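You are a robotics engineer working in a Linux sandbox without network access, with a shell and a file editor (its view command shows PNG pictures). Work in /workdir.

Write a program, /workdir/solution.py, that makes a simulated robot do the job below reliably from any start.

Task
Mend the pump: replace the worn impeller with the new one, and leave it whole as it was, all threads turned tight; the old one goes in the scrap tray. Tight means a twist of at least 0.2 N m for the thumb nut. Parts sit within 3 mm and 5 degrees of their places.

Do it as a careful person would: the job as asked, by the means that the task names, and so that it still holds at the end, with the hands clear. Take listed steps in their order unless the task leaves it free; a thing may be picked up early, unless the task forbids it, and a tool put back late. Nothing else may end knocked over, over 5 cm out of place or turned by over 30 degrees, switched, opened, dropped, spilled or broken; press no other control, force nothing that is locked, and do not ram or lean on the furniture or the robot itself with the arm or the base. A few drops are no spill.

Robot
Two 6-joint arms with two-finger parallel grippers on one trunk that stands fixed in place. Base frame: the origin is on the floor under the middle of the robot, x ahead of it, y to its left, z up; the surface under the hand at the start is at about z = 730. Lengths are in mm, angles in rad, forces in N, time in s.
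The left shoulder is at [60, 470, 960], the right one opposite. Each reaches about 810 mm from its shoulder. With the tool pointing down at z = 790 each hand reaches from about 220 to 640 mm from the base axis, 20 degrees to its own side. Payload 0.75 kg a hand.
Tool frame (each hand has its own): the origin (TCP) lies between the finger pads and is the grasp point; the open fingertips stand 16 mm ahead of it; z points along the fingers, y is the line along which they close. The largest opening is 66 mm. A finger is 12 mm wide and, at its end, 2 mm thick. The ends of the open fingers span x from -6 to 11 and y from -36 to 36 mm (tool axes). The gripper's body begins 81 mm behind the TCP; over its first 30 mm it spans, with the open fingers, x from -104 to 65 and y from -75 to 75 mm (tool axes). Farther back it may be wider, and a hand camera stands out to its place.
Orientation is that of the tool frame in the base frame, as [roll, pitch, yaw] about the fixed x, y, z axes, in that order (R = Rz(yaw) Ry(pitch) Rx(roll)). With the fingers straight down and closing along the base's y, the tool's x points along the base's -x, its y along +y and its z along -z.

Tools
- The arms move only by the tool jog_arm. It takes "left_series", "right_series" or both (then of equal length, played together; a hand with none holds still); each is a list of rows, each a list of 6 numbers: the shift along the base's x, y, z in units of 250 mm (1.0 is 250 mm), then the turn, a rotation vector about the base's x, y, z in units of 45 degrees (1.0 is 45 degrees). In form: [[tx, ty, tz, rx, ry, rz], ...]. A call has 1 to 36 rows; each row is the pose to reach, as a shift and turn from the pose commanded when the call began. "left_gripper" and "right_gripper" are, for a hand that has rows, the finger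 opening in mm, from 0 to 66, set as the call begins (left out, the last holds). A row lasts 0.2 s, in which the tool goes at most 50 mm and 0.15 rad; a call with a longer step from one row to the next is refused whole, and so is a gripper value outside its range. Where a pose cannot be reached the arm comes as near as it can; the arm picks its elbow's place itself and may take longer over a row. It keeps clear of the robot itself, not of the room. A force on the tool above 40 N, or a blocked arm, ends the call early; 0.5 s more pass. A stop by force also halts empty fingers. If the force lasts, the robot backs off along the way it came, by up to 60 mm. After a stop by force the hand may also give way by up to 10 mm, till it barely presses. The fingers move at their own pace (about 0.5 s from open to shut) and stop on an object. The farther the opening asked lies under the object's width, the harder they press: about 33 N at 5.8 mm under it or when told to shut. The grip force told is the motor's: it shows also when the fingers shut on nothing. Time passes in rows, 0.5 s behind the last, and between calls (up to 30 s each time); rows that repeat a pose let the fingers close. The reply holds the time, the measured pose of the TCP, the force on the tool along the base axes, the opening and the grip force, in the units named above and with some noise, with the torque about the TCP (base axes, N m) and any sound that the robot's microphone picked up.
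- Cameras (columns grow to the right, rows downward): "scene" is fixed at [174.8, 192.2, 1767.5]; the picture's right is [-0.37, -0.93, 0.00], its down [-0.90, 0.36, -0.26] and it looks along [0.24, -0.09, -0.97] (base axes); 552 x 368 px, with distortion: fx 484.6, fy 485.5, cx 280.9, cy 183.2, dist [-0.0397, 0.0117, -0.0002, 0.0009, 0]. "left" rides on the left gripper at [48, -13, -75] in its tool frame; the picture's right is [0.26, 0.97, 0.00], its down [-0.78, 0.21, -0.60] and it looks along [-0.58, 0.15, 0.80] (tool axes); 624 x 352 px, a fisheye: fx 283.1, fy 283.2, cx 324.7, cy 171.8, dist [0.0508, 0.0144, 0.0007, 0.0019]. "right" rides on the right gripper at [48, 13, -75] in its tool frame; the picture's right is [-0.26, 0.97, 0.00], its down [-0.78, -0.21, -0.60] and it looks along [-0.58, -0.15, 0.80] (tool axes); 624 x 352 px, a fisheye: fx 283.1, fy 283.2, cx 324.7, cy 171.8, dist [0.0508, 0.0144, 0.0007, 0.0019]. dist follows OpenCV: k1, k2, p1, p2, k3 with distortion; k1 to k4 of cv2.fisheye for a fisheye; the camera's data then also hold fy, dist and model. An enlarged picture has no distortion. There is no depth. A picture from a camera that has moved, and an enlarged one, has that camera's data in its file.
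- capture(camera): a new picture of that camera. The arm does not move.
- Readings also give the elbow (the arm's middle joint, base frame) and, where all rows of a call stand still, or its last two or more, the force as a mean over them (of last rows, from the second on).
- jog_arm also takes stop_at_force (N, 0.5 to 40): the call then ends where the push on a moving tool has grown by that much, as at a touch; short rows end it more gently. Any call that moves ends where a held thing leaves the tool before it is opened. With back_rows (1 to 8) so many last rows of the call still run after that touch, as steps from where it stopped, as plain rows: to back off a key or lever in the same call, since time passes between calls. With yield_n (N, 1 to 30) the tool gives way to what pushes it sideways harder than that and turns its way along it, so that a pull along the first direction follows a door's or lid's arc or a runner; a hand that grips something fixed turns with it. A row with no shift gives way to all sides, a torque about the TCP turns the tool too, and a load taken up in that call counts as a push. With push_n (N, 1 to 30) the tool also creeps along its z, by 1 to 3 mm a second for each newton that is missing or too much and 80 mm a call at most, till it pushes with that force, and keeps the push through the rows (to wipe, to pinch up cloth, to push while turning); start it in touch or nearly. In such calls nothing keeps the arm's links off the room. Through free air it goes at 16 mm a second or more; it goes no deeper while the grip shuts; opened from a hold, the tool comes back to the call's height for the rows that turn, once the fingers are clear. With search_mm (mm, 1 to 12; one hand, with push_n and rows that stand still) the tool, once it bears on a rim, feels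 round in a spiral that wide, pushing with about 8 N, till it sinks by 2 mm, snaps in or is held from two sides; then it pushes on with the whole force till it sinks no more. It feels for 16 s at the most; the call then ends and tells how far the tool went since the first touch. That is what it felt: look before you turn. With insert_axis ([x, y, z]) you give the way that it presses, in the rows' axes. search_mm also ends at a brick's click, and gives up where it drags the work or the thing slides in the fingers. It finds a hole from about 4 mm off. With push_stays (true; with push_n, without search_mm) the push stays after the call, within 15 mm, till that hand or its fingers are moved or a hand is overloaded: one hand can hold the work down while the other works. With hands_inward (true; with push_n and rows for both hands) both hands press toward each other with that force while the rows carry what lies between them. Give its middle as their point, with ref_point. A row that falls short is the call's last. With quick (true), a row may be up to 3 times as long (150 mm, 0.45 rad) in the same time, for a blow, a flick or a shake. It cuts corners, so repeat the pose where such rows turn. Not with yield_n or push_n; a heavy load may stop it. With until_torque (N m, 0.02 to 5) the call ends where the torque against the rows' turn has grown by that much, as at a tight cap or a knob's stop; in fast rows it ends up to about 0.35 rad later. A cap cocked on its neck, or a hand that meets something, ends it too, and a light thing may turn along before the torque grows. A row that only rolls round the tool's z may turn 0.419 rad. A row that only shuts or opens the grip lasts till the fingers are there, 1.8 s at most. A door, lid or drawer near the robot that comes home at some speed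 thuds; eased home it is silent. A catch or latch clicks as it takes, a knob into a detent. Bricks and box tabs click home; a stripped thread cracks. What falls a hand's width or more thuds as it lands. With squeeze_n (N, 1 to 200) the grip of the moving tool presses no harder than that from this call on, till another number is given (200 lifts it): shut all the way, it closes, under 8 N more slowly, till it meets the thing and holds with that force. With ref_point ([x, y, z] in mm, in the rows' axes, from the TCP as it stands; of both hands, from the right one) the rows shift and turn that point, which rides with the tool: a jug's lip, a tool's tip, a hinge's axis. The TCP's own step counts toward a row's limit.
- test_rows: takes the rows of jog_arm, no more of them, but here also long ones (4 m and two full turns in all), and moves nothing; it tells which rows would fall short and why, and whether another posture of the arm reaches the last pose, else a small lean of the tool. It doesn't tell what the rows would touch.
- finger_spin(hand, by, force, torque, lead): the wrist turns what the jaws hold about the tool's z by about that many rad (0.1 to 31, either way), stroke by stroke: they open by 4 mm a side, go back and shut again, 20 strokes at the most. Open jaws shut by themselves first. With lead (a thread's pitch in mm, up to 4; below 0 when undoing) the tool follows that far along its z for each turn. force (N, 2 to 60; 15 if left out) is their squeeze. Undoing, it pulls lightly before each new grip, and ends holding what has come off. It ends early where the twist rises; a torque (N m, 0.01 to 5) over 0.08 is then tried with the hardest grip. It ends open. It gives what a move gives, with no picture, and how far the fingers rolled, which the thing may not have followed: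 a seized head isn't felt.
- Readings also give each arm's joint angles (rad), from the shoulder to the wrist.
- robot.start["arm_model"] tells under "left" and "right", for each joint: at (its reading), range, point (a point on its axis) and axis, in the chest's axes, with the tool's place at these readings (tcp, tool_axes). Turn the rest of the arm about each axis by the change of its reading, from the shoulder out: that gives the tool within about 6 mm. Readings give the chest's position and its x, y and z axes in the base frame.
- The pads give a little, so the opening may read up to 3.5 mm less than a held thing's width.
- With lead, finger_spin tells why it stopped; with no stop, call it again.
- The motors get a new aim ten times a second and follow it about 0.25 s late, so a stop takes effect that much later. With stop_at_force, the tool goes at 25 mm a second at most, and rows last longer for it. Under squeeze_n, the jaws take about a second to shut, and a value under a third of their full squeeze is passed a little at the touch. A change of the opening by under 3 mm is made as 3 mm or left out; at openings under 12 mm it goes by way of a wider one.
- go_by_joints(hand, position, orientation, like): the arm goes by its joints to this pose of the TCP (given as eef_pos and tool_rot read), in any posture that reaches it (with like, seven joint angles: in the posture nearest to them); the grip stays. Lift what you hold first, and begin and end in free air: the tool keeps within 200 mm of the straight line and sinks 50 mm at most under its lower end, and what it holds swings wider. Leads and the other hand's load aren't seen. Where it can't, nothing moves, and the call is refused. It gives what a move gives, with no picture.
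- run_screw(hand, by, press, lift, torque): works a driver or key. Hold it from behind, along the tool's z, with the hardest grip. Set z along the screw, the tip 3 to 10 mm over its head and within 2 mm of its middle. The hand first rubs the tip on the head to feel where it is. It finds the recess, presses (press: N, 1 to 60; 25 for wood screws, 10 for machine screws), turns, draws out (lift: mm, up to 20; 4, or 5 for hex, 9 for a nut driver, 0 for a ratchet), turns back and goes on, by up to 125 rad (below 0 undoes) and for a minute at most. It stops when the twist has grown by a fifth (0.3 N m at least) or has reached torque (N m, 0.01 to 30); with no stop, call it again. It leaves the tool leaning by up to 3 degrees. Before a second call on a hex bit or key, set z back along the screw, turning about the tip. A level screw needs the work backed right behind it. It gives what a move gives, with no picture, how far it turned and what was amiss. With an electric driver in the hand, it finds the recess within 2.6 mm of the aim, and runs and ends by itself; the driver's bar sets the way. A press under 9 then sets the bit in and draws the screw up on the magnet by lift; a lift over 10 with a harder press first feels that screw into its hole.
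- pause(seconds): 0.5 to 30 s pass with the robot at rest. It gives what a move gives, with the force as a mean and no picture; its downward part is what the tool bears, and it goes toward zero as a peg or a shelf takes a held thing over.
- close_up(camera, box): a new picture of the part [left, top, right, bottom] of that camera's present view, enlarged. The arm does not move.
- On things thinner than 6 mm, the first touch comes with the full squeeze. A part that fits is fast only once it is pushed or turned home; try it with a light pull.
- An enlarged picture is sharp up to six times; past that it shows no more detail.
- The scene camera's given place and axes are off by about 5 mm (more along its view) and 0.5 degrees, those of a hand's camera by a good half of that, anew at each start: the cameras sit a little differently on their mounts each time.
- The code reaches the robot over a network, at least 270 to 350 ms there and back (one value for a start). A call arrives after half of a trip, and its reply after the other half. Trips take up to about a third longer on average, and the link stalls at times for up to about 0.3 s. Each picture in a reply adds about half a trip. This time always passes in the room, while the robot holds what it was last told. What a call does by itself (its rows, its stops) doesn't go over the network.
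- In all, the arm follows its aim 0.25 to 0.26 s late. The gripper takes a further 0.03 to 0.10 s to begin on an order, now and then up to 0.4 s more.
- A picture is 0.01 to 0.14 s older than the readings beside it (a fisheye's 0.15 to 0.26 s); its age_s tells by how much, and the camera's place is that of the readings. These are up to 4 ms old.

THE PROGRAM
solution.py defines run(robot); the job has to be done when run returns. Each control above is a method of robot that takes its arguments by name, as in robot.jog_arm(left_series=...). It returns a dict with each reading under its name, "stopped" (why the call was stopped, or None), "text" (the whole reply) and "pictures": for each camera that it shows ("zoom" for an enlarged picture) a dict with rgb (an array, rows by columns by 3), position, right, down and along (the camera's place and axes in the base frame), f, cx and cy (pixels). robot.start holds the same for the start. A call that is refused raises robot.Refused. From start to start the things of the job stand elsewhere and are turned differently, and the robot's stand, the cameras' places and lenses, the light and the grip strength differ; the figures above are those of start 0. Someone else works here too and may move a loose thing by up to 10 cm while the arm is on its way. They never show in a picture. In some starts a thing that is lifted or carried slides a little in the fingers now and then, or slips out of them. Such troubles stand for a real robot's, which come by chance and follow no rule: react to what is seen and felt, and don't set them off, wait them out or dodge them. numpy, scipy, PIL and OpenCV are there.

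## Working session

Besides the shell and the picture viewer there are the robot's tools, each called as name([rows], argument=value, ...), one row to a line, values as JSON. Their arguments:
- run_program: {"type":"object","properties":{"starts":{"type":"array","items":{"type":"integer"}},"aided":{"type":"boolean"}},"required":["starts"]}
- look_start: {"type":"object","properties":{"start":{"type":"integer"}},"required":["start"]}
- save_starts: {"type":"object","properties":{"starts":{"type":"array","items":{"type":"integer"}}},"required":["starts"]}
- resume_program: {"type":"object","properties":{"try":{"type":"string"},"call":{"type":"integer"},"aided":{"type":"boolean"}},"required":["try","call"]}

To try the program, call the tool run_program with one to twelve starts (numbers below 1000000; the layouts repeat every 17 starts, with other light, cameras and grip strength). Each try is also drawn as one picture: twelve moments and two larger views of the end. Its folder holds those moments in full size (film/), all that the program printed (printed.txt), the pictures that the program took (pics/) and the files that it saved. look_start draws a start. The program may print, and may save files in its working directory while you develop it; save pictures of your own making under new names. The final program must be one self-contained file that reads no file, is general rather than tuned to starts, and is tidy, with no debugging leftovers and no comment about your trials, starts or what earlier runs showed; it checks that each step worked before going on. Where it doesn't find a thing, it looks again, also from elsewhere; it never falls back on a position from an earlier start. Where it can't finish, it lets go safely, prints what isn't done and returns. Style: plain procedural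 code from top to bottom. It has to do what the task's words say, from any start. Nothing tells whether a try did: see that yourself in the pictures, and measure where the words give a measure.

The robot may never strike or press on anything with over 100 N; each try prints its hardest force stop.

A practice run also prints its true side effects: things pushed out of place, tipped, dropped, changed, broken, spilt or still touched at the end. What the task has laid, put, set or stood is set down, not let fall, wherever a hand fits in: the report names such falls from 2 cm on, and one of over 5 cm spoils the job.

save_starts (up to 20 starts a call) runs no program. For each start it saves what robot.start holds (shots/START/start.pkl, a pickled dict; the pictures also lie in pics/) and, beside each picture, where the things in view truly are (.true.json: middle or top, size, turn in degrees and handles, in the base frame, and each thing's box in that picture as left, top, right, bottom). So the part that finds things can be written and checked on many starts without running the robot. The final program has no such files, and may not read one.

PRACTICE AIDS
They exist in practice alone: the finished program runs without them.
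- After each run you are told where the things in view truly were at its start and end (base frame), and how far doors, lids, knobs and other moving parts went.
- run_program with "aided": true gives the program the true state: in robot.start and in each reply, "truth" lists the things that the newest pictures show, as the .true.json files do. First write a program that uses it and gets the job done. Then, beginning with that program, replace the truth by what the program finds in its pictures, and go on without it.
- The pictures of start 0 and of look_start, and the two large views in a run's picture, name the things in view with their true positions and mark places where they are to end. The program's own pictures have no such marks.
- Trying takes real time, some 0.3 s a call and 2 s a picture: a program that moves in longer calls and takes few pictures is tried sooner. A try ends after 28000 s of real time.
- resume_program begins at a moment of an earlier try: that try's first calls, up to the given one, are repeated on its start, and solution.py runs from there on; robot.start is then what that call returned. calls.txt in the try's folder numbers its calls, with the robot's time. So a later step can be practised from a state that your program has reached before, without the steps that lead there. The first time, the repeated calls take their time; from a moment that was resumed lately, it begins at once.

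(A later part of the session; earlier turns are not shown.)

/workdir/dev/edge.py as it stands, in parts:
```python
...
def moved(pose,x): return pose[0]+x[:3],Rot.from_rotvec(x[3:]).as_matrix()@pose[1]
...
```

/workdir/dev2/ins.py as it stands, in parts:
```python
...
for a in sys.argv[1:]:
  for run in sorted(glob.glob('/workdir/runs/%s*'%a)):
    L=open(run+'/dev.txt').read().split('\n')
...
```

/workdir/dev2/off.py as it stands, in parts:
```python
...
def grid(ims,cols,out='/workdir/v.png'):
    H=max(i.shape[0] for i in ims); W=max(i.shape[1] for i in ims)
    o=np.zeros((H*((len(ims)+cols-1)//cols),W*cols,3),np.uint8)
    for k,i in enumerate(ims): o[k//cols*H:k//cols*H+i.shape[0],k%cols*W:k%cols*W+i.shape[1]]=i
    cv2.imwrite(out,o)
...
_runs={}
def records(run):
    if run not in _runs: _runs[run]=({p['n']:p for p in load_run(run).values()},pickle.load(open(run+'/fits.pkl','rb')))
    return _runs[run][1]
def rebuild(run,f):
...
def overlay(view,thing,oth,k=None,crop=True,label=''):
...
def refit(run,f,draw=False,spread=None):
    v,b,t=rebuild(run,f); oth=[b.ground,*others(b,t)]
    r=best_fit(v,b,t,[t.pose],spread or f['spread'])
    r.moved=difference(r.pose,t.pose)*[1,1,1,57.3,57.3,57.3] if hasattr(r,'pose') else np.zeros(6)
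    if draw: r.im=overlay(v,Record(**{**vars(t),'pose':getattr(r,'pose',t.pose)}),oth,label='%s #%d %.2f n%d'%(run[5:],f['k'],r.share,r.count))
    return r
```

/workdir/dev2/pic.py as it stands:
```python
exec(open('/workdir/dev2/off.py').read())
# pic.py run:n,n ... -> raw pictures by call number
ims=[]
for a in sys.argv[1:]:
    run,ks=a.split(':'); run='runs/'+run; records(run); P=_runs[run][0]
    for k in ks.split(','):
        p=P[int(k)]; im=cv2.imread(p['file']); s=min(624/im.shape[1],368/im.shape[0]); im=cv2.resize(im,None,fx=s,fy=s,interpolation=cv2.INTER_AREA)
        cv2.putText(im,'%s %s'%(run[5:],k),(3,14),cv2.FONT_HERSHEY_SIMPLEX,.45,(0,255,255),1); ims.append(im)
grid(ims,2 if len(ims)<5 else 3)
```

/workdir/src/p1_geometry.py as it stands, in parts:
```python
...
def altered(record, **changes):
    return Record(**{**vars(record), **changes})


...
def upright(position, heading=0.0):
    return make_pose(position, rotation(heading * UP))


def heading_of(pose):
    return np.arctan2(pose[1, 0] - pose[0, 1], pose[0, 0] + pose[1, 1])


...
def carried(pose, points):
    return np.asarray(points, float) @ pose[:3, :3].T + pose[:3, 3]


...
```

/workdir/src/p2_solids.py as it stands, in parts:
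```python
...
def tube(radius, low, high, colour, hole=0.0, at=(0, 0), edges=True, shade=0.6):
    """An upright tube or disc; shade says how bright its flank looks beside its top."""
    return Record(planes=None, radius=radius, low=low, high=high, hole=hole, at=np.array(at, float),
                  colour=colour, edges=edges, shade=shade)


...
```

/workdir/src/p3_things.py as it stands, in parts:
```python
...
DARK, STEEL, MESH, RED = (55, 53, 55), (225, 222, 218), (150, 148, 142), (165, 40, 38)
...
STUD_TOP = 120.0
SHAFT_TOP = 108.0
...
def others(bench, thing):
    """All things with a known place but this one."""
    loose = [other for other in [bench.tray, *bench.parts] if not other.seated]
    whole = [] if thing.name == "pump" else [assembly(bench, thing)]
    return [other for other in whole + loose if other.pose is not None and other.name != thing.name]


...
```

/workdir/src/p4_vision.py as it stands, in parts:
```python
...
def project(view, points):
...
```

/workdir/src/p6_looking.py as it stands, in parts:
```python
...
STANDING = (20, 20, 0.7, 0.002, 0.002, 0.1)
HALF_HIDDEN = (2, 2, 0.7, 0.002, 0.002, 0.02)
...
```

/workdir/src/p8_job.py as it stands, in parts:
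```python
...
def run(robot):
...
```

```bash
cd /workdir && grep -E "^\[(299|300|301|30[2-9]|329|330|33[0-9]|34[0-9]|36[0-9]|37[0-9]) " runs/032_start13/dev.txt | grep -E " fit |ON_SEAT" | sed -E 's/ +/ /g' | cut -c1-190 | head -50
```

```text
[299 667s] IS_ON_SEAT left new impeller
[300 667s] fit 64 pump share 0.56 n 168 (428.4 127.2 742.0 | h -0.2 tilt 0.0 0.0) moved [-0.13 -0.07 -0.1 -0.01 0.01 -0.04] [(436.0, 130.0, 802.0, -90.0, 0)]
[301 667s] fit 65 new impeller share 0.48 n 58 (428.8 127.2 820.3 | h -0.2 tilt 1.0 0.2) moved [ 0.43 -0.04 0.32 -0.2 1.01 0. ] [(430.0, 130.0, 831.0, 48.0, 0)]
[306 675s] fit 66 pump share 0.66 n 151 (428.3 127.3 742.0 | h -0.0 tilt 0.0 0.0) moved [-0.06 0.07 0.08 -0.01 0.01 0.18] [(436.0, 130.0, 802.0, -90.0, 0)]
[308 678s] fit 67 new impeller share 0.53 n 69 (429.5 126.9 819.8 | h -0.2 tilt 0.0 -0.0) moved [ 1.15 -0.34 -0.11 0. 0.01 -0.01] [(430.0, 130.0, 831.0, 48.0, 0)]
[308 678s] fit 68 new impeller share 0.51 n 67 (428.8 126.8 821.2 | h -0.1 tilt 1.4 1.0) moved [ 0.36 -0.42 1.22 -0.98 1.45 0.1 ] [(430.0, 130.0, 831.0, 48.0, 0)]
[308 678s] fit 69 new impeller share 0.55 n 73 (429.0 127.1 820.7 | h -0.4 tilt 1.2 -0.0) moved [ 0.59 -0.11 0.76 -14.28 1.22 -0. ] [(430.0, 130.0, 831.0, 48.0, 0)]
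[308 678s] fit 70 new impeller share 0.59 n 78 (429.0 126.8 820.5 | h -0.2 tilt 1.2 0.6) moved [ 0.62 -0.41 0.5 -0.57 -13.14 0.14] [(430.0, 130.0, 831.0, 48.0, 0)]
[308 678s] fit 71 new impeller share 0.56 n 74 (428.7 126.9 821.3 | h -0.1 tilt 1.5 0.9) moved [ 0.32 -0.34 1.31 13.46 1.51 -0.07] [(430.0, 130.0, 831.0, 48.0, 0)]
[308 678s] fit 72 new impeller share 0.32 n 36 (428.1 126.1 818.2 | h -0.3 tilt -6.8 -1.9) moved [-0.3 -1.19 -1.75 1.95 7.47 0.17] [(430.0, 130.0, 831.0, 48.0, 0)]
[329 715s] fit 76 pump share 0.54 n 180 (428.4 127.2 742.2 | h -0.1 tilt 0.0 0.0) moved [ 0.09 -0.12 0.13 -0.02 0.02 -0.07] [(436.0, 130.0, 802.0, -90.0, 0)]
[330 715s] fit 77 new impeller share 0.49 n 65 (428.4 127.1 820.7 | h -0.1 tilt 1.0 -0.3) moved [ 0.01 -0.13 0.58 0.35 0.98 0. ] [(429.0, 130.0, 831.0, 49.0, 0)]
[335 723s] fit 78 pump share 0.68 n 171 (428.6 127.3 742.2 | h -0.1 tilt 0.0 0.0) moved [ 0.18 0.15 0.01 -0.03 0.02 -0.04] [(436.0, 130.0, 802.0, -90.0, 0)]
[337 726s] fit 79 new impeller share 0.47 n 58 (428.9 126.7 820.1 | h -0.1 tilt 0.0 -0.0) moved [ 0.52 -0.49 -0.05 0.01 0.01 0.03] [(429.0, 130.0, 831.0, 49.0, 0)]
[337 726s] fit 80 new impeller share 0.50 n 63 (429.1 126.5 818.6 | h -0.0 tilt 0.5 -0.7) moved [ 0.68 -0.67 -1.52 0.71 0.49 0.09] [(429.0, 130.0, 831.0, 49.0, 0)]
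[337 726s] fit 81 new impeller share 0.47 n 58 (429.0 126.5 819.0 | h 0.1 tilt 0.5 -0.6) moved [ 0.59 -0.64 -1.21 -13.69 0.45 0.31] [(429.0, 130.0, 831.0, 49.0, 0)]
[337 726s] fit 82 new impeller share 0.53 n 66 (429.1 126.5 818.6 | h -0.1 tilt 0.3 -0.9) moved [ 0.68 -0.65 -1.55 0.89 -13.98 -0.11] [(429.0, 130.0, 831.0, 49.0, 0)]
[337 726s] fit 83 new impeller share 0.53 n 66 (429.1 126.6 818.9 | h 0.3 tilt 0.5 -0.6) moved [ 0.67 -0.61 -1.28 14.94 0.51 0.35] [(429.0, 130.0, 831.0, 49.0, 0)]
[337 726s] fit 84 new impeller share 0.22 n 27 (426.2 127.2 820.2 | h -0.2 tilt -8.3 -3.3) moved [-2.23 0.01 0.08 3.31 6.02 0.32] [(429.0, 130.0, 831.0, 49.0, 0)]
[343 734s] fit 85 new impeller share 0.05 n 9 (572.4 -33.2 743.6 | h -0.0 tilt 0.0 0.0) moved [32.1 -1.35 1.58 -0. 0. -0. ] [(429.0, 130.0, 831.0, 49.0, 0)]
[343 734s] fit 86 new impeller share 0.05 n 9 (570.0 -31.1 745.5 | h -0.0 tilt 5.2 1.8) moved [29.67 0.75 3.5 -1.79 5.18 -0.03] [(429.0, 130.0, 831.0, 49.0, 0)]
[343 734s] fit 87 new impeller share 0.03 n 6 (552.1 -28.8 743.0 | h -0.1 tilt 4.0 -11.7) moved [11.79 3.11 1.02 -2.56 4.04 0.45] [(429.0, 130.0, 831.0, 49.0, 0)]
[343 734s] fit 88 new impeller share 0.06 n 12 (566.8 -28.9 744.9 | h 0.0 tilt 21.4 3.6) moved [26.51 2.94 2.92 -3.69 7.65 0.47] [(429.0, 130.0, 831.0, 49.0, 0)]
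[343 734s] fit 89 new impeller share 0.07 n 10 (570.0 -32.1 745.7 | h 0.0 tilt 5.3 13.8) moved [29.68 -0.29 3.65 0.37 5.35 -0.63] [(429.0, 130.0, 831.0, 49.0, 0)]
[343 734s] fit 90 new impeller share 0.09 n 13 (555.8 -37.5 744.7 | h 0.0 tilt -8.4 1.0) moved [15.5 -5.68 2.66 -1.04 5.89 -0.1 ] [(429.0, 130.0, 831.0, 49.0, 0)]
[344 734s] fit 91 new impeller share 0.63 n 92 (429.5 126.3 818.2 | h -2.9 tilt 0.0 0.0) moved [ 1.08 -0.87 -1.81 -0.01 0. -2.9 ] [(429.0, 130.0, 831.0, 49.0, 0)]
[347 741s] fit 92 pump share 0.65 n 151 (428.3 127.4 742.0 | h -0.1 tilt 0.0 0.0) moved [-0.32 0.11 -0.18 -0.01 0.01 0.09] [(436.0, 130.0, 802.0, -90.0, 0)]
[349 744s] fit 93 new impeller share 0.59 n 72 (429.2 126.3 818.3 | h -2.9 tilt 0.0 -0.0) moved [-0.34 -0.04 0.1 0.01 0.01 0. ] [(429.0, 130.0, 831.0, 49.0, 0)]
[349 744s] fit 94 new impeller share 0.59 n 72 (429.1 126.4 818.4 | h -2.9 tilt 0.1 -0.7) moved [-0.41 0.05 0.21 0.65 0.1 0.01] [(429.0, 130.0, 831.0, 49.0, 0)]
[349 744s] fit 95 new impeller share 0.59 n 71 (429.1 126.4 818.4 | h -2.9 tilt 0.1 -0.7) moved [ -0.41 0.06 0.21 -13.61 0.07 0. ] [(429.0, 130.0, 831.0, 49.0, 0)]
[349 744s] fit 96 new impeller share 0.57 n 69 (429.1 126.4 818.5 | h -2.8 tilt 0.1 -0.5) moved [ -0.42 0.05 0.31 0.48 -14.2 -0.01] [(429.0, 130.0, 831.0, 49.0, 0)]
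[349 744s] fit 97 new impeller share 0.57 n 71 (429.1 126.4 818.6 | h -2.8 tilt 0.2 -0.4) moved [-0.43 0.07 0.41 14.69 0.23 0.1 ] [(429.0, 130.0, 831.0, 49.0, 0)]
[349 744s] fit 98 new impeller share 0.31 n 32 (425.6 127.5 820.1 | h -2.9 tilt -10.9 -2.9) moved [-3.94 1.21 1.87 2.85 3.31 0.38] [(429.0, 130.0, 831.0, 49.0, 0)]
[360 762s] fit 100 new impeller share 0.56 n 53 (428.1 127.4 862.4 | h 8.3 tilt 0.2 -0.2) moved [ 0.1 0.27 1.18 0.06 0.05 -0. ] [(428.0, 131.0, 874.0, 60.0, 0)]
[360 762s] fit 101 new impeller share 0.55 n 52 (428.0 127.5 862.4 | h 8.3 tilt 0.5 -0.4) moved [ 0.06 0.3 1.15 0.33 0.39 -0.01] [(428.0, 131.0, 874.0, 60.0, 0)]
[372 786s] IS_ON_SEAT left new impeller
[373 786s] fit 102 pump share 0.57 n 174 (428.1 126.6 741.8 | h -0.2 tilt 0.0 0.0) moved [-0.13 -0.81 -0.18 -0.03 0.02 -0.13] [(436.0, 130.0, 802.0, -90.0, 0)]
[374 786s] fit 103 new impeller share 0.54 n 63 (428.8 127.0 820.5 | h -0.2 tilt 1.0 0.3) moved [ 0.67 0.35 0.69 -0.28 0.98 0. ] [(430.0, 130.0, 831.0, 61.0, 0)]
[378 794s] fit 104 hub cap share 0.98 n 108 (503.1 305.4 741.8 | h 11.6 tilt -0.0 0.0) moved [ 0.02 -0.06 -0.04 -0.01 -0. 0. ] [(502.0, 309.0, 749.0, -78.0, 0)]
```

```bash
cd /workdir && cat dev2/ov.py; python3 dev2/ov.py 032_start13:64,65,67,79 032_start15:66,67; python3 dev2/pic.py 032_start13:301,308; cp v.png v2.png;  python3 dev2/ov.py 032_start13:64,65,67,79
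```

```text
exec(open('/workdir/dev2/off.py').read())
# usage: ov.py run:k,k run:k ...
ims=[]
for a in sys.argv[1:]:
    run,ks=a.split(':'); run='runs/'+run
    for k in ks.split(','):
        f=[f for f in records(run) if f['k']==int(k)][0]; r=refit(run,f,True); ims.append(r.im); print(run,k,f['name'],'%.2f'%r.share,r.count,r.moved)
grid(ims,4)
runs/032_start13 64 pump 0.56 168 [-0.13 -0.07 -0.1  -0.01  0.01 -0.04]
runs/032_start13 65 new impeller 0.47 52 [ 0.47 -0.06  0.28 -0.06  1.01 -0.  ]
runs/032_start13 67 new impeller 0.53 69 [ 1.15 -0.34 -0.11  0.    0.01 -0.01]
runs/032_start13 79 new impeller 0.47 58 [ 0.52 -0.49 -0.05  0.01  0.01  0.03]
runs/032_start15 66 new impeller 0.63 57 [ 0.29 -0.63 -0.75 -0.03 -0.06  0.  ]
runs/032_start15 67 new impeller 0.63 54 [ 0.26 -0.7   0.05 -0.56 -1.18 -0.03]
runs/032_start13 64 pump 0.56 168 [-0.13 -0.07 -0.1  -0.01  0.01 -0.04]
runs/032_start13 65 new impeller 0.47 52 [ 0.47 -0.06  0.28 -0.06  1.01 -0.  ]
runs/032_start13 67 new impeller 0.53 69 [ 1.15 -0.34 -0.11  0.    0.01 -0.01]
runs/032_start13 79 new impeller 0.47 58 [ 0.52 -0.49 -0.05  0.01  0.01  0.03]
```

View /workdir/v.png

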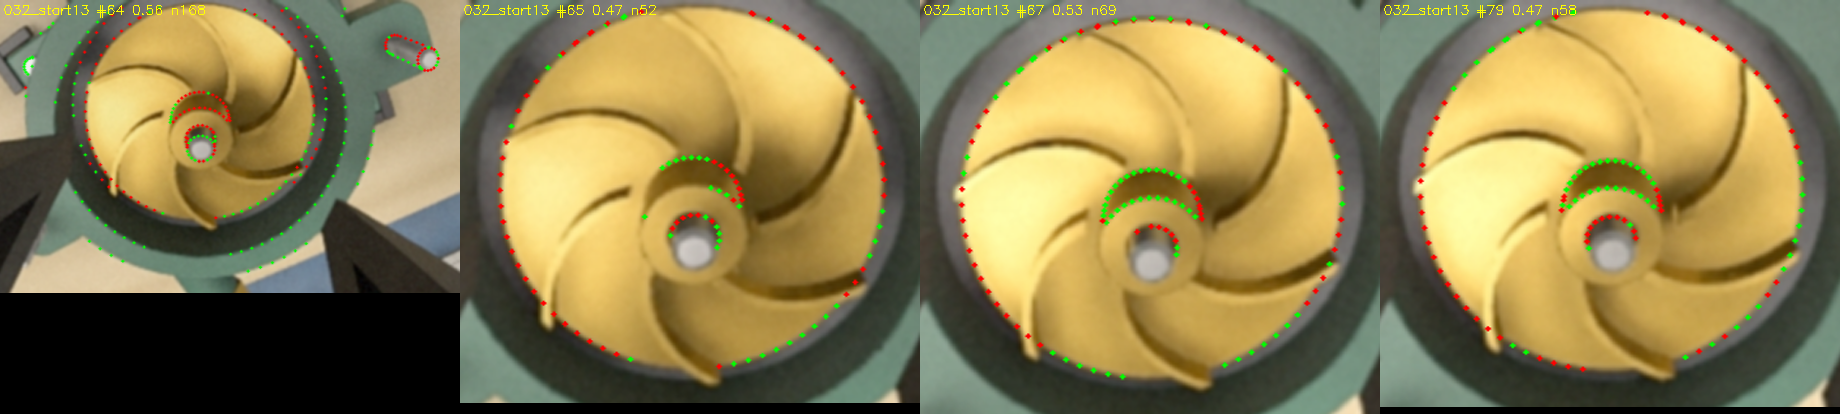

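View /workdir/v2.png

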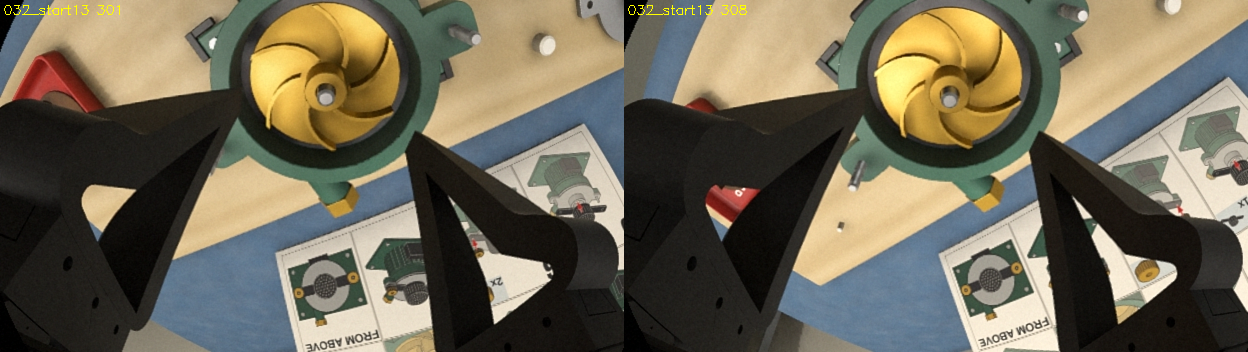

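```bash
cd /workdir && cat > dev2/marg.py <<'E'
exec(open('/workdir/dev2/off.py').read())
from collections import defaultdict
from multiprocessing import Pool
def job(run):
    out=[]; seen={}
    for f in records(run):
        key=(f['n'],f['name'])
        if key not in seen or f['result'].share>seen[key]['result'].share: seen[key]=f
    for f in seen.values():
        st=f['state']; cam=_runs[run][0][f['n']]['camera']
        if f['name']=='pump': ctx='+'.join(k.split()[0][:3] for k,v in st.items() if v[1])+(' held' if any(f['held']) else '')
        else: ctx='held' if f['name'] in f['held'] else 'up' if f['pose'][2,3]>790 else 'ground'+(' (holding)' if any(f['held']) else '')
        if f['result'].share<0.25 and f['result'].count>0 and f['spread']!=HALF_HIDDEN: continue
        r=refit(run,f) if REFIT else f['result']
        name=f['name'].replace('left ','').replace('right ','')
        out.append(((name,ctx,cam=='scene'),r.share,r.count,run[5:]+':%d'%f['k']))
    return out
REFIT=sys.argv[1]=='r'
runs=[r for a in sys.argv[2:] for r in sorted(glob.glob('runs/%s*'%a)) if os.path.exists(r+'/fits.pkl')]
G=defaultdict(list)
for o in Pool(os.cpu_count()).map(job,runs):
    for k,*v in o: G[k].append(v)
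for k in sorted(G):
    v=sorted(G[k]); s=np.array([x[0] for x in v])
    print('%-14s %-34s %s n%3d min %.2f p10 %.2f med %.2f cnt %3d'%(k[0],k[1],'S' if k[2] else ' ',len(v),s[0],np.percentile(s,10),np.median(s),np.median([x[1] for x in v])),*['%s(%d)'%(x[2],x[1]) for x in v[:2]])
E
nproc; python3 dev2/marg.py o 024 032
```

```text
2
cover          ground                               n 30 min 0.86 p10 0.88 med 0.91 cnt 144 032_start33:76(124) 032_start19:37(145)
cover          held                                 n 30 min 0.76 p10 0.79 med 0.83 cnt 108 032_start19:92(94) 024_start10:83(103)
cover          up                                   n 14 min 0.76 p10 0.78 med 0.80 cnt 110 032_start13:116(107) 024_start10:91(109)
hub cap        ground                               n 28 min 0.91 p10 0.97 med 0.99 cnt 109 032_start19:41(101) 032_start19:81(102)
hub cap        held                                 n 28 min 0.89 p10 0.90 med 0.94 cnt  79 032_start37:74(74) 032_start14:78(75)
hub cap        up                                   n 14 min 0.93 p10 0.96 med 1.00 cnt 110 032_start13:109(102) 032_start19:87(106)
new impeller   ground                               n 40 min 0.63 p10 0.68 med 0.78 cnt 101 024_start9:72(96) 032_start37:65(86)
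new impeller   ground                             S n 14 min 0.62 p10 0.68 med 0.82 cnt 139 032_start24:3(109) 032_start37:5(114)
new impeller   held                                 n 29 min 0.55 p10 0.61 med 0.75 cnt  71 024_start3:64(53) 032_start13:100(53)
new impeller   up                                   n 20 min 0.48 p10 0.53 med 0.60 cnt  75 032_start13:65(58) 032_start13:77(65)
pump                                                n 73 min 0.58 p10 0.67 med 0.77 cnt 241 024_start9:76(135) 032_start14:69(153)
pump            held                                n 16 min 0.53 p10 0.55 med 0.61 cnt  61 032_start13:99(57) 032_start14:71(57)
pump           new                                  n 16 min 0.53 p10 0.54 med 0.59 cnt 188 032_start14:74(180) 032_start33:65(169)
pump           new held                             n 14 min 0.52 p10 0.53 med 0.60 cnt 132 032_start14:77(112) 032_start37:72(113)
pump           new+hub                              n 29 min 0.58 p10 0.63 med 0.67 cnt 265 032_start14:80(250) 032_start33:73(229)
pump           new+hub held                         n 15 min 0.00 p10 0.41 med 0.64 cnt  16 032_start27:90(0) 024_start12:70(12)
pump           new+hub+cov                          n 30 min 0.61 p10 0.63 med 0.70 cnt 183 024_start8:118(165) 032_start14:88(143)
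pump           new+hub+cov held                     n 15 min 0.67 p10 0.73 med 0.82 cnt  36 032_start24:85(36) 032_start13:119(42)
pump           new+hub+cov+str                      n 14 min 0.76 p10 0.80 med 0.83 cnt 317 032_start24:88(298) 032_start33:89(297)
pump           new+hub+cov+str held                 n 14 min 0.79 p10 0.82 med 0.87 cnt 238 024_start8:126(209) 032_start24:91(240)
pump           new+hub+cov+str+rig                  n 42 min 0.75 p10 0.77 med 0.82 cnt 274 024_start11:93(252) 024_start9:110(252)
pump           new+hub+cov+str+rig held             n 14 min 0.55 p10 0.59 med 0.70 cnt  99 032_start14:115(92) 024_start12:92(79)
pump           new+hub+cov+str+rig+lef              n 42 min 0.61 p10 0.66 med 0.72 cnt 220 032_start14:118(233) 024_start11:102(193)
pump           wor                                  n 14 min 0.67 p10 0.68 med 0.74 cnt 227 024_start9:38(227) 032_start33:36(197)
pump           wor+hub                              n 14 min 0.71 p10 0.74 med 0.76 cnt 284 024_start9:34(282) 032_start33:32(273)
pump           wor+hub+cov                          n 14 min 0.79 p10 0.81 med 0.84 cnt 195 032_start14:29(189) 032_start33:28(180)
pump           wor+hub+cov+str                      n 14 min 0.80 p10 0.81 med 0.86 cnt 332 032_start33:24(295) 032_start14:25(323)
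pump           wor+hub+cov+str+lef                  n 28 min 0.73 p10 0.75 med 0.78 cnt 235 032_start13:19(231) 032_start13:18(230)
pump           wor+hub+cov+str+rig+lef              n 84 min 0.70 p10 0.78 med 0.83 cnt 359 032_start19:9(451) 032_start37:12(563)
pump           wor+hub+cov+str+rig+lef            S n 14 min 0.79 p10 0.80 med 0.82 cnt 655 032_start33:1(650) 024_start3:1(654)
scrap tray     ground                               n 32 min 0.59 p10 0.62 med 0.72 cnt 145 024_start9:65(122) 032_start37:53(109)
scrap tray     ground                             S n 17 min 0.25 p10 0.30 med 0.79 cnt 195 024_start8:24(44) 024_start8:17(53)
scrap tray     ground (holding)                     n 14 min 0.56 p10 0.61 med 0.80 cnt  86 024_start3:51(47) 024_start12:50(57)
strainer       ground                               n 31 min 0.82 p10 0.85 med 0.87 cnt 248 032_start19:31(235) 032_start24:28(248)
strainer       held                                 n 30 min 0.82 p10 0.84 med 0.87 cnt 225 032_start19:107(213) 024_start12:78(217)
strainer       up                                   n 14 min 0.86 p10 0.87 med 0.89 cnt 254 032_start37:90(246) 032_start19:109(248)
thumb nut      ground                               n 56 min 0.96 p10 0.99 med 1.00 cnt  76 024_start10:19(73) 032_start13:17(74)
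thumb nut      held                                 n 56 min 0.87 p10 0.94 med 1.00 cnt  45 024_start8:48(40) 024_start11:15(42)
thumb nut      up                                   n 56 min 0.82 p10 0.91 med 0.95 cnt  69 024_start9:111(60) 024_start9:120(65)
worn impeller  ground                               n 46 min 0.66 p10 0.75 med 0.91 cnt 122 024_start8:91(84) 032_start15:56(103)
worn impeller  held                                 n 29 min 0.84 p10 0.87 med 0.93 cnt  93 032_start19:43(89) 024_start3:53(86)
```

```bash
cd /workdir && python3 dev2/ov.py 032_start14:69,74,77 024_start9:72 032_start37:65 032_start13:100 024_start9:65 024_start3:51 && python3 -c "
import cv2; i=cv2.imread('/workdir/v.png'); cv2.imwrite('/workdir/v.png',cv2.resize(i,None,fx=.8,fy=.8,interpolation=cv2.INTER_AREA))"
```

```text
runs/032_start14 69 pump 0.62 153 [ 0.01  0.11  0.42 -0.02 -0.02  1.07]
runs/032_start14 74 pump 0.53 180 [ 0.12  0.35 -0.36  0.01  0.01 -1.2 ]
runs/032_start14 77 pump 0.52 112 [ 0.24 -0.36  0.17  0.   -0.    0.04]
runs/024_start9 72 new impeller 0.63 96 [ 4.59  4.43  0.25 -0.   -0.02  0.59]
runs/032_start37 65 new impeller 0.64 86 [-0.47  1.66  0.02  0.01  0.01  0.01]
runs/032_start13 100 new impeller 0.56 53 [ 0.1   0.27  1.18  0.06  0.05 -0.  ]
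runs/024_start9 65 scrap tray 0.59 122 [ 1.89  0.43  0.01  0.   -0.01  1.18]
runs/024_start3 51 scrap tray 0.56 47 [-0.32  0.8   0.01  0.   -0.   -0.38]
```

View /workdir/v.png

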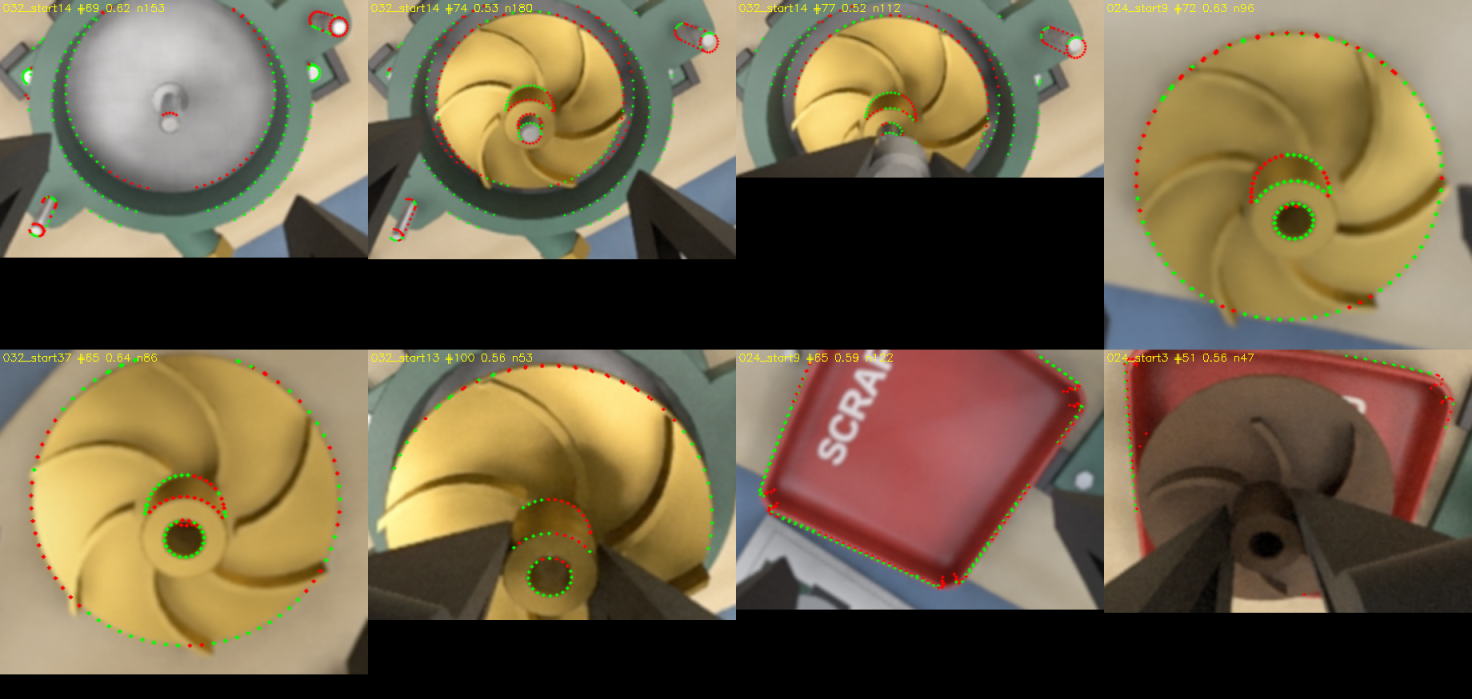

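```bash
cd /workdir && for r in runs/032_* runs/024_*; do echo -n "$(basename $r) "; grep -E " fit [0-9]+ pump" $r/dev.txt | awk '{print}' | sed -E 's/.*fit ([0-9]+) pump share ([0-9.]+) n ([0-9]+).*\| h (-?[0-9.]+).*/\1 \2 \3 \4/' | awk '$1>12 && $3>=70 {printf "%s ", $4}'; echo; done
```

```text
032_start13 -0.6 -0.3 -0.4 -0.1 -0.3 -0.4 -0.2 -0.2 0.1 0.1 -0.0 -0.1 -0.2 -0.2 -0.0 -0.1 -0.1 -0.1 -0.2 -0.3 -0.1 -0.3 -0.5 -0.4 -0.4 -0.3 -1.1 -0.7 -0.6 -0.3 -0.6 0.6 0.4 
032_start14 0.5 0.6 0.7 0.7 0.7 0.5 0.8 -0.3 2.5 -0.3 -0.3 -0.3 -0.4 -0.3 -0.3 -0.4 -0.3 -0.3 0.1 0.8 -0.4 -0.4 0.8 0.8 0.5 0.6 0.6 0.5 0.4 0.1 0.1 0.1 0.9 0.7 0.8 0.9 
032_start15 -0.2 -0.2 -0.1 0.3 -0.2 -0.3 0.0 0.0 -3.2 0.0 -0.1 -0.0 0.1 0.0 0.0 0.0 -0.0 0.1 0.1 0.1 0.0 0.2 0.2 0.2 0.1 0.6 -0.4 -0.5 -0.0 
032_start19 -0.2 -0.2 0.1 -0.2 -0.2 -0.1 0.0 0.1 -0.0 -0.2 0.3 0.4 0.4 0.4 0.4 0.3 0.4 0.4 0.4 0.2 0.1 0.1 0.0 0.0 0.1 0.0 -0.2 -0.1 0.2 0.4 0.4 0.4 0.5 0.8 0.3 0.4 0.1 
032_start24 0.2 0.2 0.1 0.2 0.1 0.2 0.3 0.4 1.9 0.3 0.4 0.2 0.5 0.4 0.3 -0.0 0.3 0.4 0.3 0.3 0.1 0.2 0.5 0.5 0.4 0.6 0.1 0.2 0.3 
032_start27 -0.5 -0.4 -0.3 -0.1 -0.4 -0.1 -0.1 -0.1 -0.1 -0.2 -0.0 -0.3 -0.1 -0.0 0.1 -0.1 -0.1 -0.4 -0.4 -0.2 -0.1 -0.1 -0.1 0.1 0.8 -0.0 0.0 0.3 
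032_start33 -1.0 -1.2 -0.9 -1.0 -1.0 -1.3 -1.9 -1.9 -0.6 -1.9 -1.9 -1.8 -0.8 -0.9 -0.7 -1.0 -0.9 -0.7 -1.0 -0.9 -0.9 -1.2 -1.2 -1.2 -0.3 -1.0 -1.0 -0.9 
032_start37 0.0 0.1 0.4 0.5 0.3 0.3 0.5 0.4 0.0 0.4 0.5 0.3 0.6 0.4 0.3 0.4 0.4 0.7 0.7 0.8 1.0 0.8 0.6 0.8 0.9 0.7 0.6 0.3 
024_start10 -0.6 -0.6 -0.3 -0.1 -0.5 -0.7 -0.4 -0.5 -0.2 -0.5 -0.5 -0.5 -0.2 -0.4 -0.4 -0.4 -0.3 -0.3 -0.6 -0.5 -0.5 -0.4 -0.5 -0.5 -0.3 0.5 -0.8 -0.9 -0.6 
024_start11 -0.4 -0.2 -0.2 -0.6 -0.3 -0.5 -0.1 -0.2 2.3 -0.7 -0.2 -0.7 -0.3 -0.2 0.3 -0.2 -0.1 -0.2 -0.3 -0.4 -0.4 -0.5 -1.0 -0.3 0.1 0.5 0.3 0.2 
024_start12 -0.4 -0.3 -0.2 -0.4 -0.2 -0.2 -0.0 0.0 3.2 0.1 0.1 -0.6 0.2 0.3 -0.0 0.2 -0.1 -0.0 0.1 0.0 0.3 0.3 0.3 0.3 -0.0 0.1 -0.6 -0.8 -0.4 
024_start3 -0.4 -0.4 -0.1 -0.0 -0.3 -0.3 -0.1 -0.1 -0.6 -0.3 0.1 -0.1 0.1 0.0 -0.1 -0.0 -0.1 -0.2 -0.2 0.0 0.1 -0.1 -0.1 0.4 0.6 -0.0 -0.0 0.1 
024_start8 0.3 2.2 0.4 0.2 0.3 0.1 0.1 0.5 0.5 0.3 0.3 0.4 0.4 0.1 0.4 0.4 0.4 0.5 0.4 0.3 0.5 0.5 0.2 0.7 0.4 0.5 0.2 0.2 -0.0 -0.5 0.0 0.2 0.1 
024_start9 -0.1 0.0 0.2 0.3 0.2 0.4 0.3 0.1 -1.8 -1.8 -1.8 -1.8 -1.8 -1.8 -1.8 -1.8 -0.1 -0.1 -0.1 -0.1 -0.1 -0.1 0.8 0.8 -0.1 -0.0 0.2 0.4 0.2 0.3 0.3 0.1 0.1 0.2 0.3 -0.1 -0.1 0.1 0.2 0.5 0.7 0.8 
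```

```bash
cd /workdir && cat > dev2/studs.py <<'E'
exec(open('/workdir/dev2/off.py').read())
ims=[]
for a in sys.argv[1:]:
    run,ks=a.split(':'); run='runs/'+run
    for k in ks.split(','):
        f=[f for f in records(run) if f['k']==int(k)][0]; v,b,t=rebuild(run,f); r=refit(run,f)
        print(run,k,'h %.1f -> %.1f (then %.1f)'%tuple(np.degrees([heading_of(t.pose),heading_of(r.pose),heading_of(f['result'].pose)])),'%.2f'%r.share)
        im=overlay(v,altered(t,pose=r.pose),[b.ground,*others(b,t)],k=6,crop=False)
        for s in(-1,1):
            c=((project(v,carried(r.pose,[0,s*66,110]))+.5)*6).astype(int)
            ims.append(cv2.getRectSubPix(im,(260,260),(float(c[0]),float(c[1]))))
grid(ims,6)
E
python3 dev2/studs.py 032_start14:69,74,80 032_start33:36,65 032_start15:64
```

```text
runs/032_start14 69 h -0.3 -> 0.8 (then 0.8) 0.62
runs/032_start14 74 h 0.8 -> -0.4 (then -0.4) 0.53
runs/032_start14 80 h -0.4 -> 0.8 (then 0.8) 0.58
runs/032_start33 36 h -1.9 -> -1.9 (then -1.9) 0.68
runs/032_start33 65 h -0.8 -> -0.9 (then -0.9) 0.53
runs/032_start15 64 h 16.0 -> 16.0 (then 16.0) 0.81
```

View /workdir/v.png

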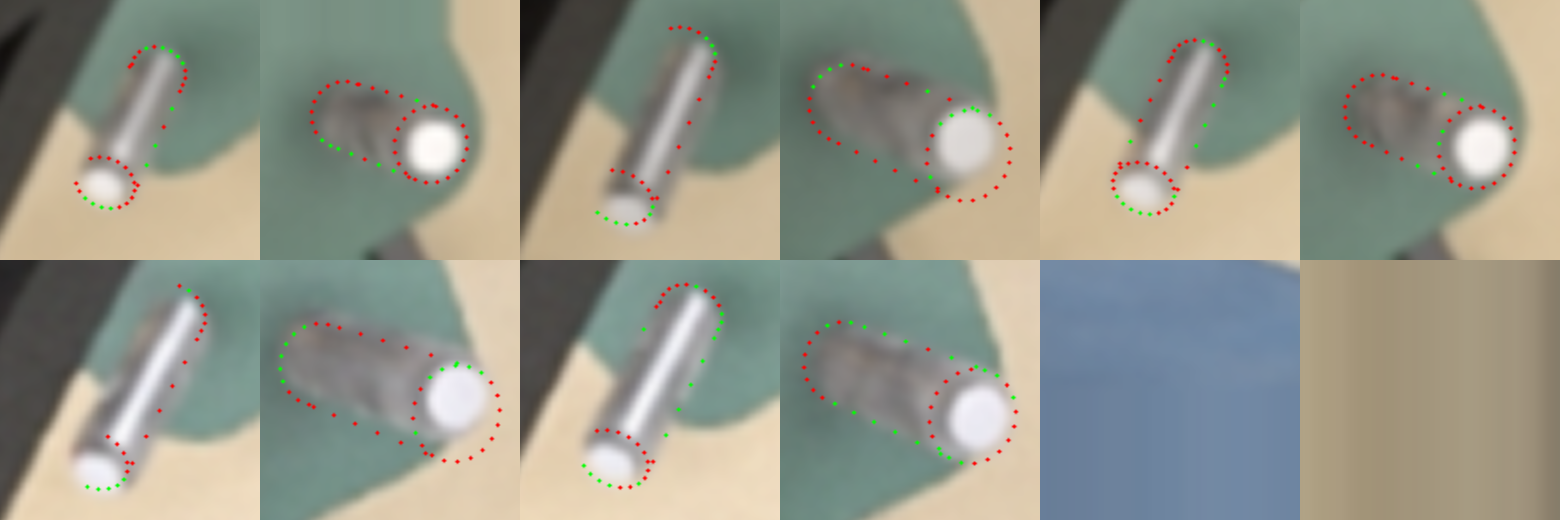

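```bash
cd /workdir && cat > dev2/tune.py <<'E'
exec(open('/workdir/dev2/off.py').read())
from multiprocessing import Pool
base_pump, base_imp = make_pump, make_impeller
V={}
def variant(stud_r=2.2, stud_edges=False, floor=(110,108,108), shaft_r=3.2, hub_low=3, rim=3, old=False):
    def pump():
        p=base_pump()
        if old: return p
        S=[s for s in p.solids if not(s.planes is None and s.radius in(3,4))]
        for s in S:
            if s.planes is None and s.radius==46.2: s.colour=floor
        dull=(135,130,130)
        S+=[tube(4,76,SHAFT_TOP-.8,dull,edges=False,shade=.9),tube(shaft_r,SHAFT_TOP-.1,SHAFT_TOP,STEEL)]
        for side in(1,-1): S+=[tube(3,98,STUD_TOP-.8,dull,at=(0,side*66),edges=stud_edges,shade=.9),tube(stud_r,STUD_TOP-.1,STUD_TOP,STEEL,at=(0,side*66))]
        p.solids=S; return p
    def imp(name,colour,seated):
        t=base_imp(name,colour,seated)
        if not old: t.solids=[tube(40,0,rim,colour,4.5),tube(10,rim,hub_low+.01,colour,4.5,edges=False),tube(10,hub_low,22,colour,4.5)]
        return t
    return pump,imp
def job(a):
    global make_pump,make_impeller
    run,kw=a; make_pump,make_impeller=variant(**kw); out=[]; seen=set()
    F=records(run)
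    hs=[heading_of(f['result'].pose) for f in F if f['name']=='pump' and f['state']['strainer'][1] and f['k']>12 and f['k']<40]
    h0=np.median(hs)
    for f in F:
        st=f['state']
        if (f['n'],f['name']) in seen or _runs[run][0][f['n']]['camera']!='left' or f['result'].share<.4: continue
        seen.add((f['n'],f['name']))
        if f['name']=='pump' and not st['cover'][1] and not any(f['held']) and f['spread']==STANDING:
            for dh in(-.012,.012):
                g=dict(f); g['pose']=upright(f['pose'][:3,3],h0+dh); r=refit(run,g)
                out.append((0 if not st['new impeller'][1] else 1,r.share,np.degrees(heading_of(r.pose)-h0)))
        elif f['name']=='new impeller':
            r=refit(run,f); out.append((2 if 'new impeller' in f['held'] else 3 if f['pose'][2,3]>790 else 4,r.share,r.moved[2]))
    return out
runs=sorted(glob.glob('runs/032*'))
with Pool(2) as P:
  for kw in eval(sys.argv[1]):
    o=np.array(sum(P.map(job,[(r,kw) for r in runs]),[]))
    print(kw)
    print('   ',' | '.join('%s min %.2f med %.2f dev %.2f±%.2f'%(n,o[m,1].min(),np.median(o[m,1]),o[m,2].mean(),o[m,2].std()) for n,m in[(n,o[:,0]==k) for k,n in enumerate(['pump','pump+new','held','up','ground'])]),flush=True)
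E
time python3 dev2/tune.py "[dict(old=True),dict(),dict(stud_edges=True),dict(floor=(150,148,148),stud_r=2.0),dict(floor=(80,78,78),stud_r=2.4,hub_low=6),dict(rim=2,hub_low=9)]"
```

```text
{'old': True}
    pump min 0.62 med 0.73 dev 0.11±0.35 | pump+new min 0.53 med 0.64 dev 0.14±0.19 | held min 0.56 med 0.70 dev -0.32±0.70 | up min 0.41 med 0.56 dev -0.11±0.64 | ground min 0.64 med 0.79 dev 0.09±0.17
{}
    pump min 0.72 med 0.79 dev 0.19±0.14 | pump+new min 0.58 med 0.74 dev 0.12±0.12 | held min 0.59 med 0.76 dev -0.37±0.71 | up min 0.62 med 0.82 dev -0.66±0.58 | ground min 0.64 med 0.79 dev 0.09±0.17
{'stud_edges': True}
    pump min 0.67 med 0.77 dev 0.18±0.09 | pump+new min 0.61 med 0.70 dev 0.16±0.09 | held min 0.59 med 0.76 dev -0.37±0.71 | up min 0.62 med 0.82 dev -0.66±0.58 | ground min 0.64 med 0.79 dev 0.09±0.17
{'floor': (150, 148, 148), 'stud_r': 2.0}
    pump min 0.72 med 0.79 dev 0.19±0.11 | pump+new min 0.56 med 0.71 dev 0.12±0.10 | held min 0.60 med 0.73 dev -0.35±0.70 | up min 0.41 med 0.68 dev -0.36±0.66 | ground min 0.64 med 0.79 dev 0.09±0.17
{'floor': (80, 78, 78), 'stud_r': 2.4, 'hub_low': 6}
    pump min 0.70 med 0.79 dev 0.21±0.19 | pump+new min 0.61 med 0.73 dev 0.13±0.16 | held min 0.67 med 0.86 dev -0.48±0.85 | up min 0.70 med 0.80 dev -0.71±0.50 | ground min 0.63 med 0.78 dev 0.11±0.17
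{'rim': 2, 'hub_low': 9}
    pump min 0.71 med 0.76 dev 0.20±0.13 | pump+new min 0.58 med 0.71 dev 0.09±0.10 | held min 0.69 med 0.82 dev -0.15±0.69 | up min 0.68 med 0.76 dev -0.01±0.32 | ground min 0.60 med 0.67 dev 0.31±0.21
real	0m53.626s
user	1m34.656s
sys	0m2.103s
```

```bash
cd /workdir && time python3 dev2/tune.py "[dict(stud_edges=True,floor=(95,93,93),stud_r=2.1,hub_low=5),dict(stud_edges=True,floor=(95,93,93),stud_r=2.1,hub_low=5,rim=2.5),dict(stud_edges=True,floor=(95,93,93),stud_r=2.1,hub_low=4,rim=2)]"
```

```text
{'stud_edges': True, 'floor': (95, 93, 93), 'stud_r': 2.1, 'hub_low': 5}
    pump min 0.69 med 0.78 dev 0.16±0.09 | pump+new min 0.63 med 0.71 dev 0.14±0.08 | held min 0.67 med 0.81 dev -0.41±0.72 | up min 0.62 med 0.82 dev -0.68±0.47 | ground min 0.64 med 0.77 dev 0.10±0.18
{'stud_edges': True, 'floor': (95, 93, 93), 'stud_r': 2.1, 'hub_low': 5, 'rim': 2.5}
    pump min 0.69 med 0.77 dev 0.15±0.09 | pump+new min 0.64 med 0.71 dev 0.13±0.08 | held min 0.71 med 0.81 dev -0.21±0.72 | up min 0.71 med 0.81 dev -0.46±0.44 | ground min 0.63 med 0.72 dev 0.20±0.22
{'stud_edges': True, 'floor': (95, 93, 93), 'stud_r': 2.1, 'hub_low': 4, 'rim': 2}
    pump min 0.69 med 0.75 dev 0.15±0.09 | pump+new min 0.61 med 0.70 dev 0.14±0.09 | held min 0.69 med 0.79 dev -0.15±0.69 | up min 0.66 med 0.77 dev -0.04±0.38 | ground min 0.61 med 0.72 dev 0.31±0.23
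real	0m28.023s
user	0m49.771s
sys	0m1.001s
```

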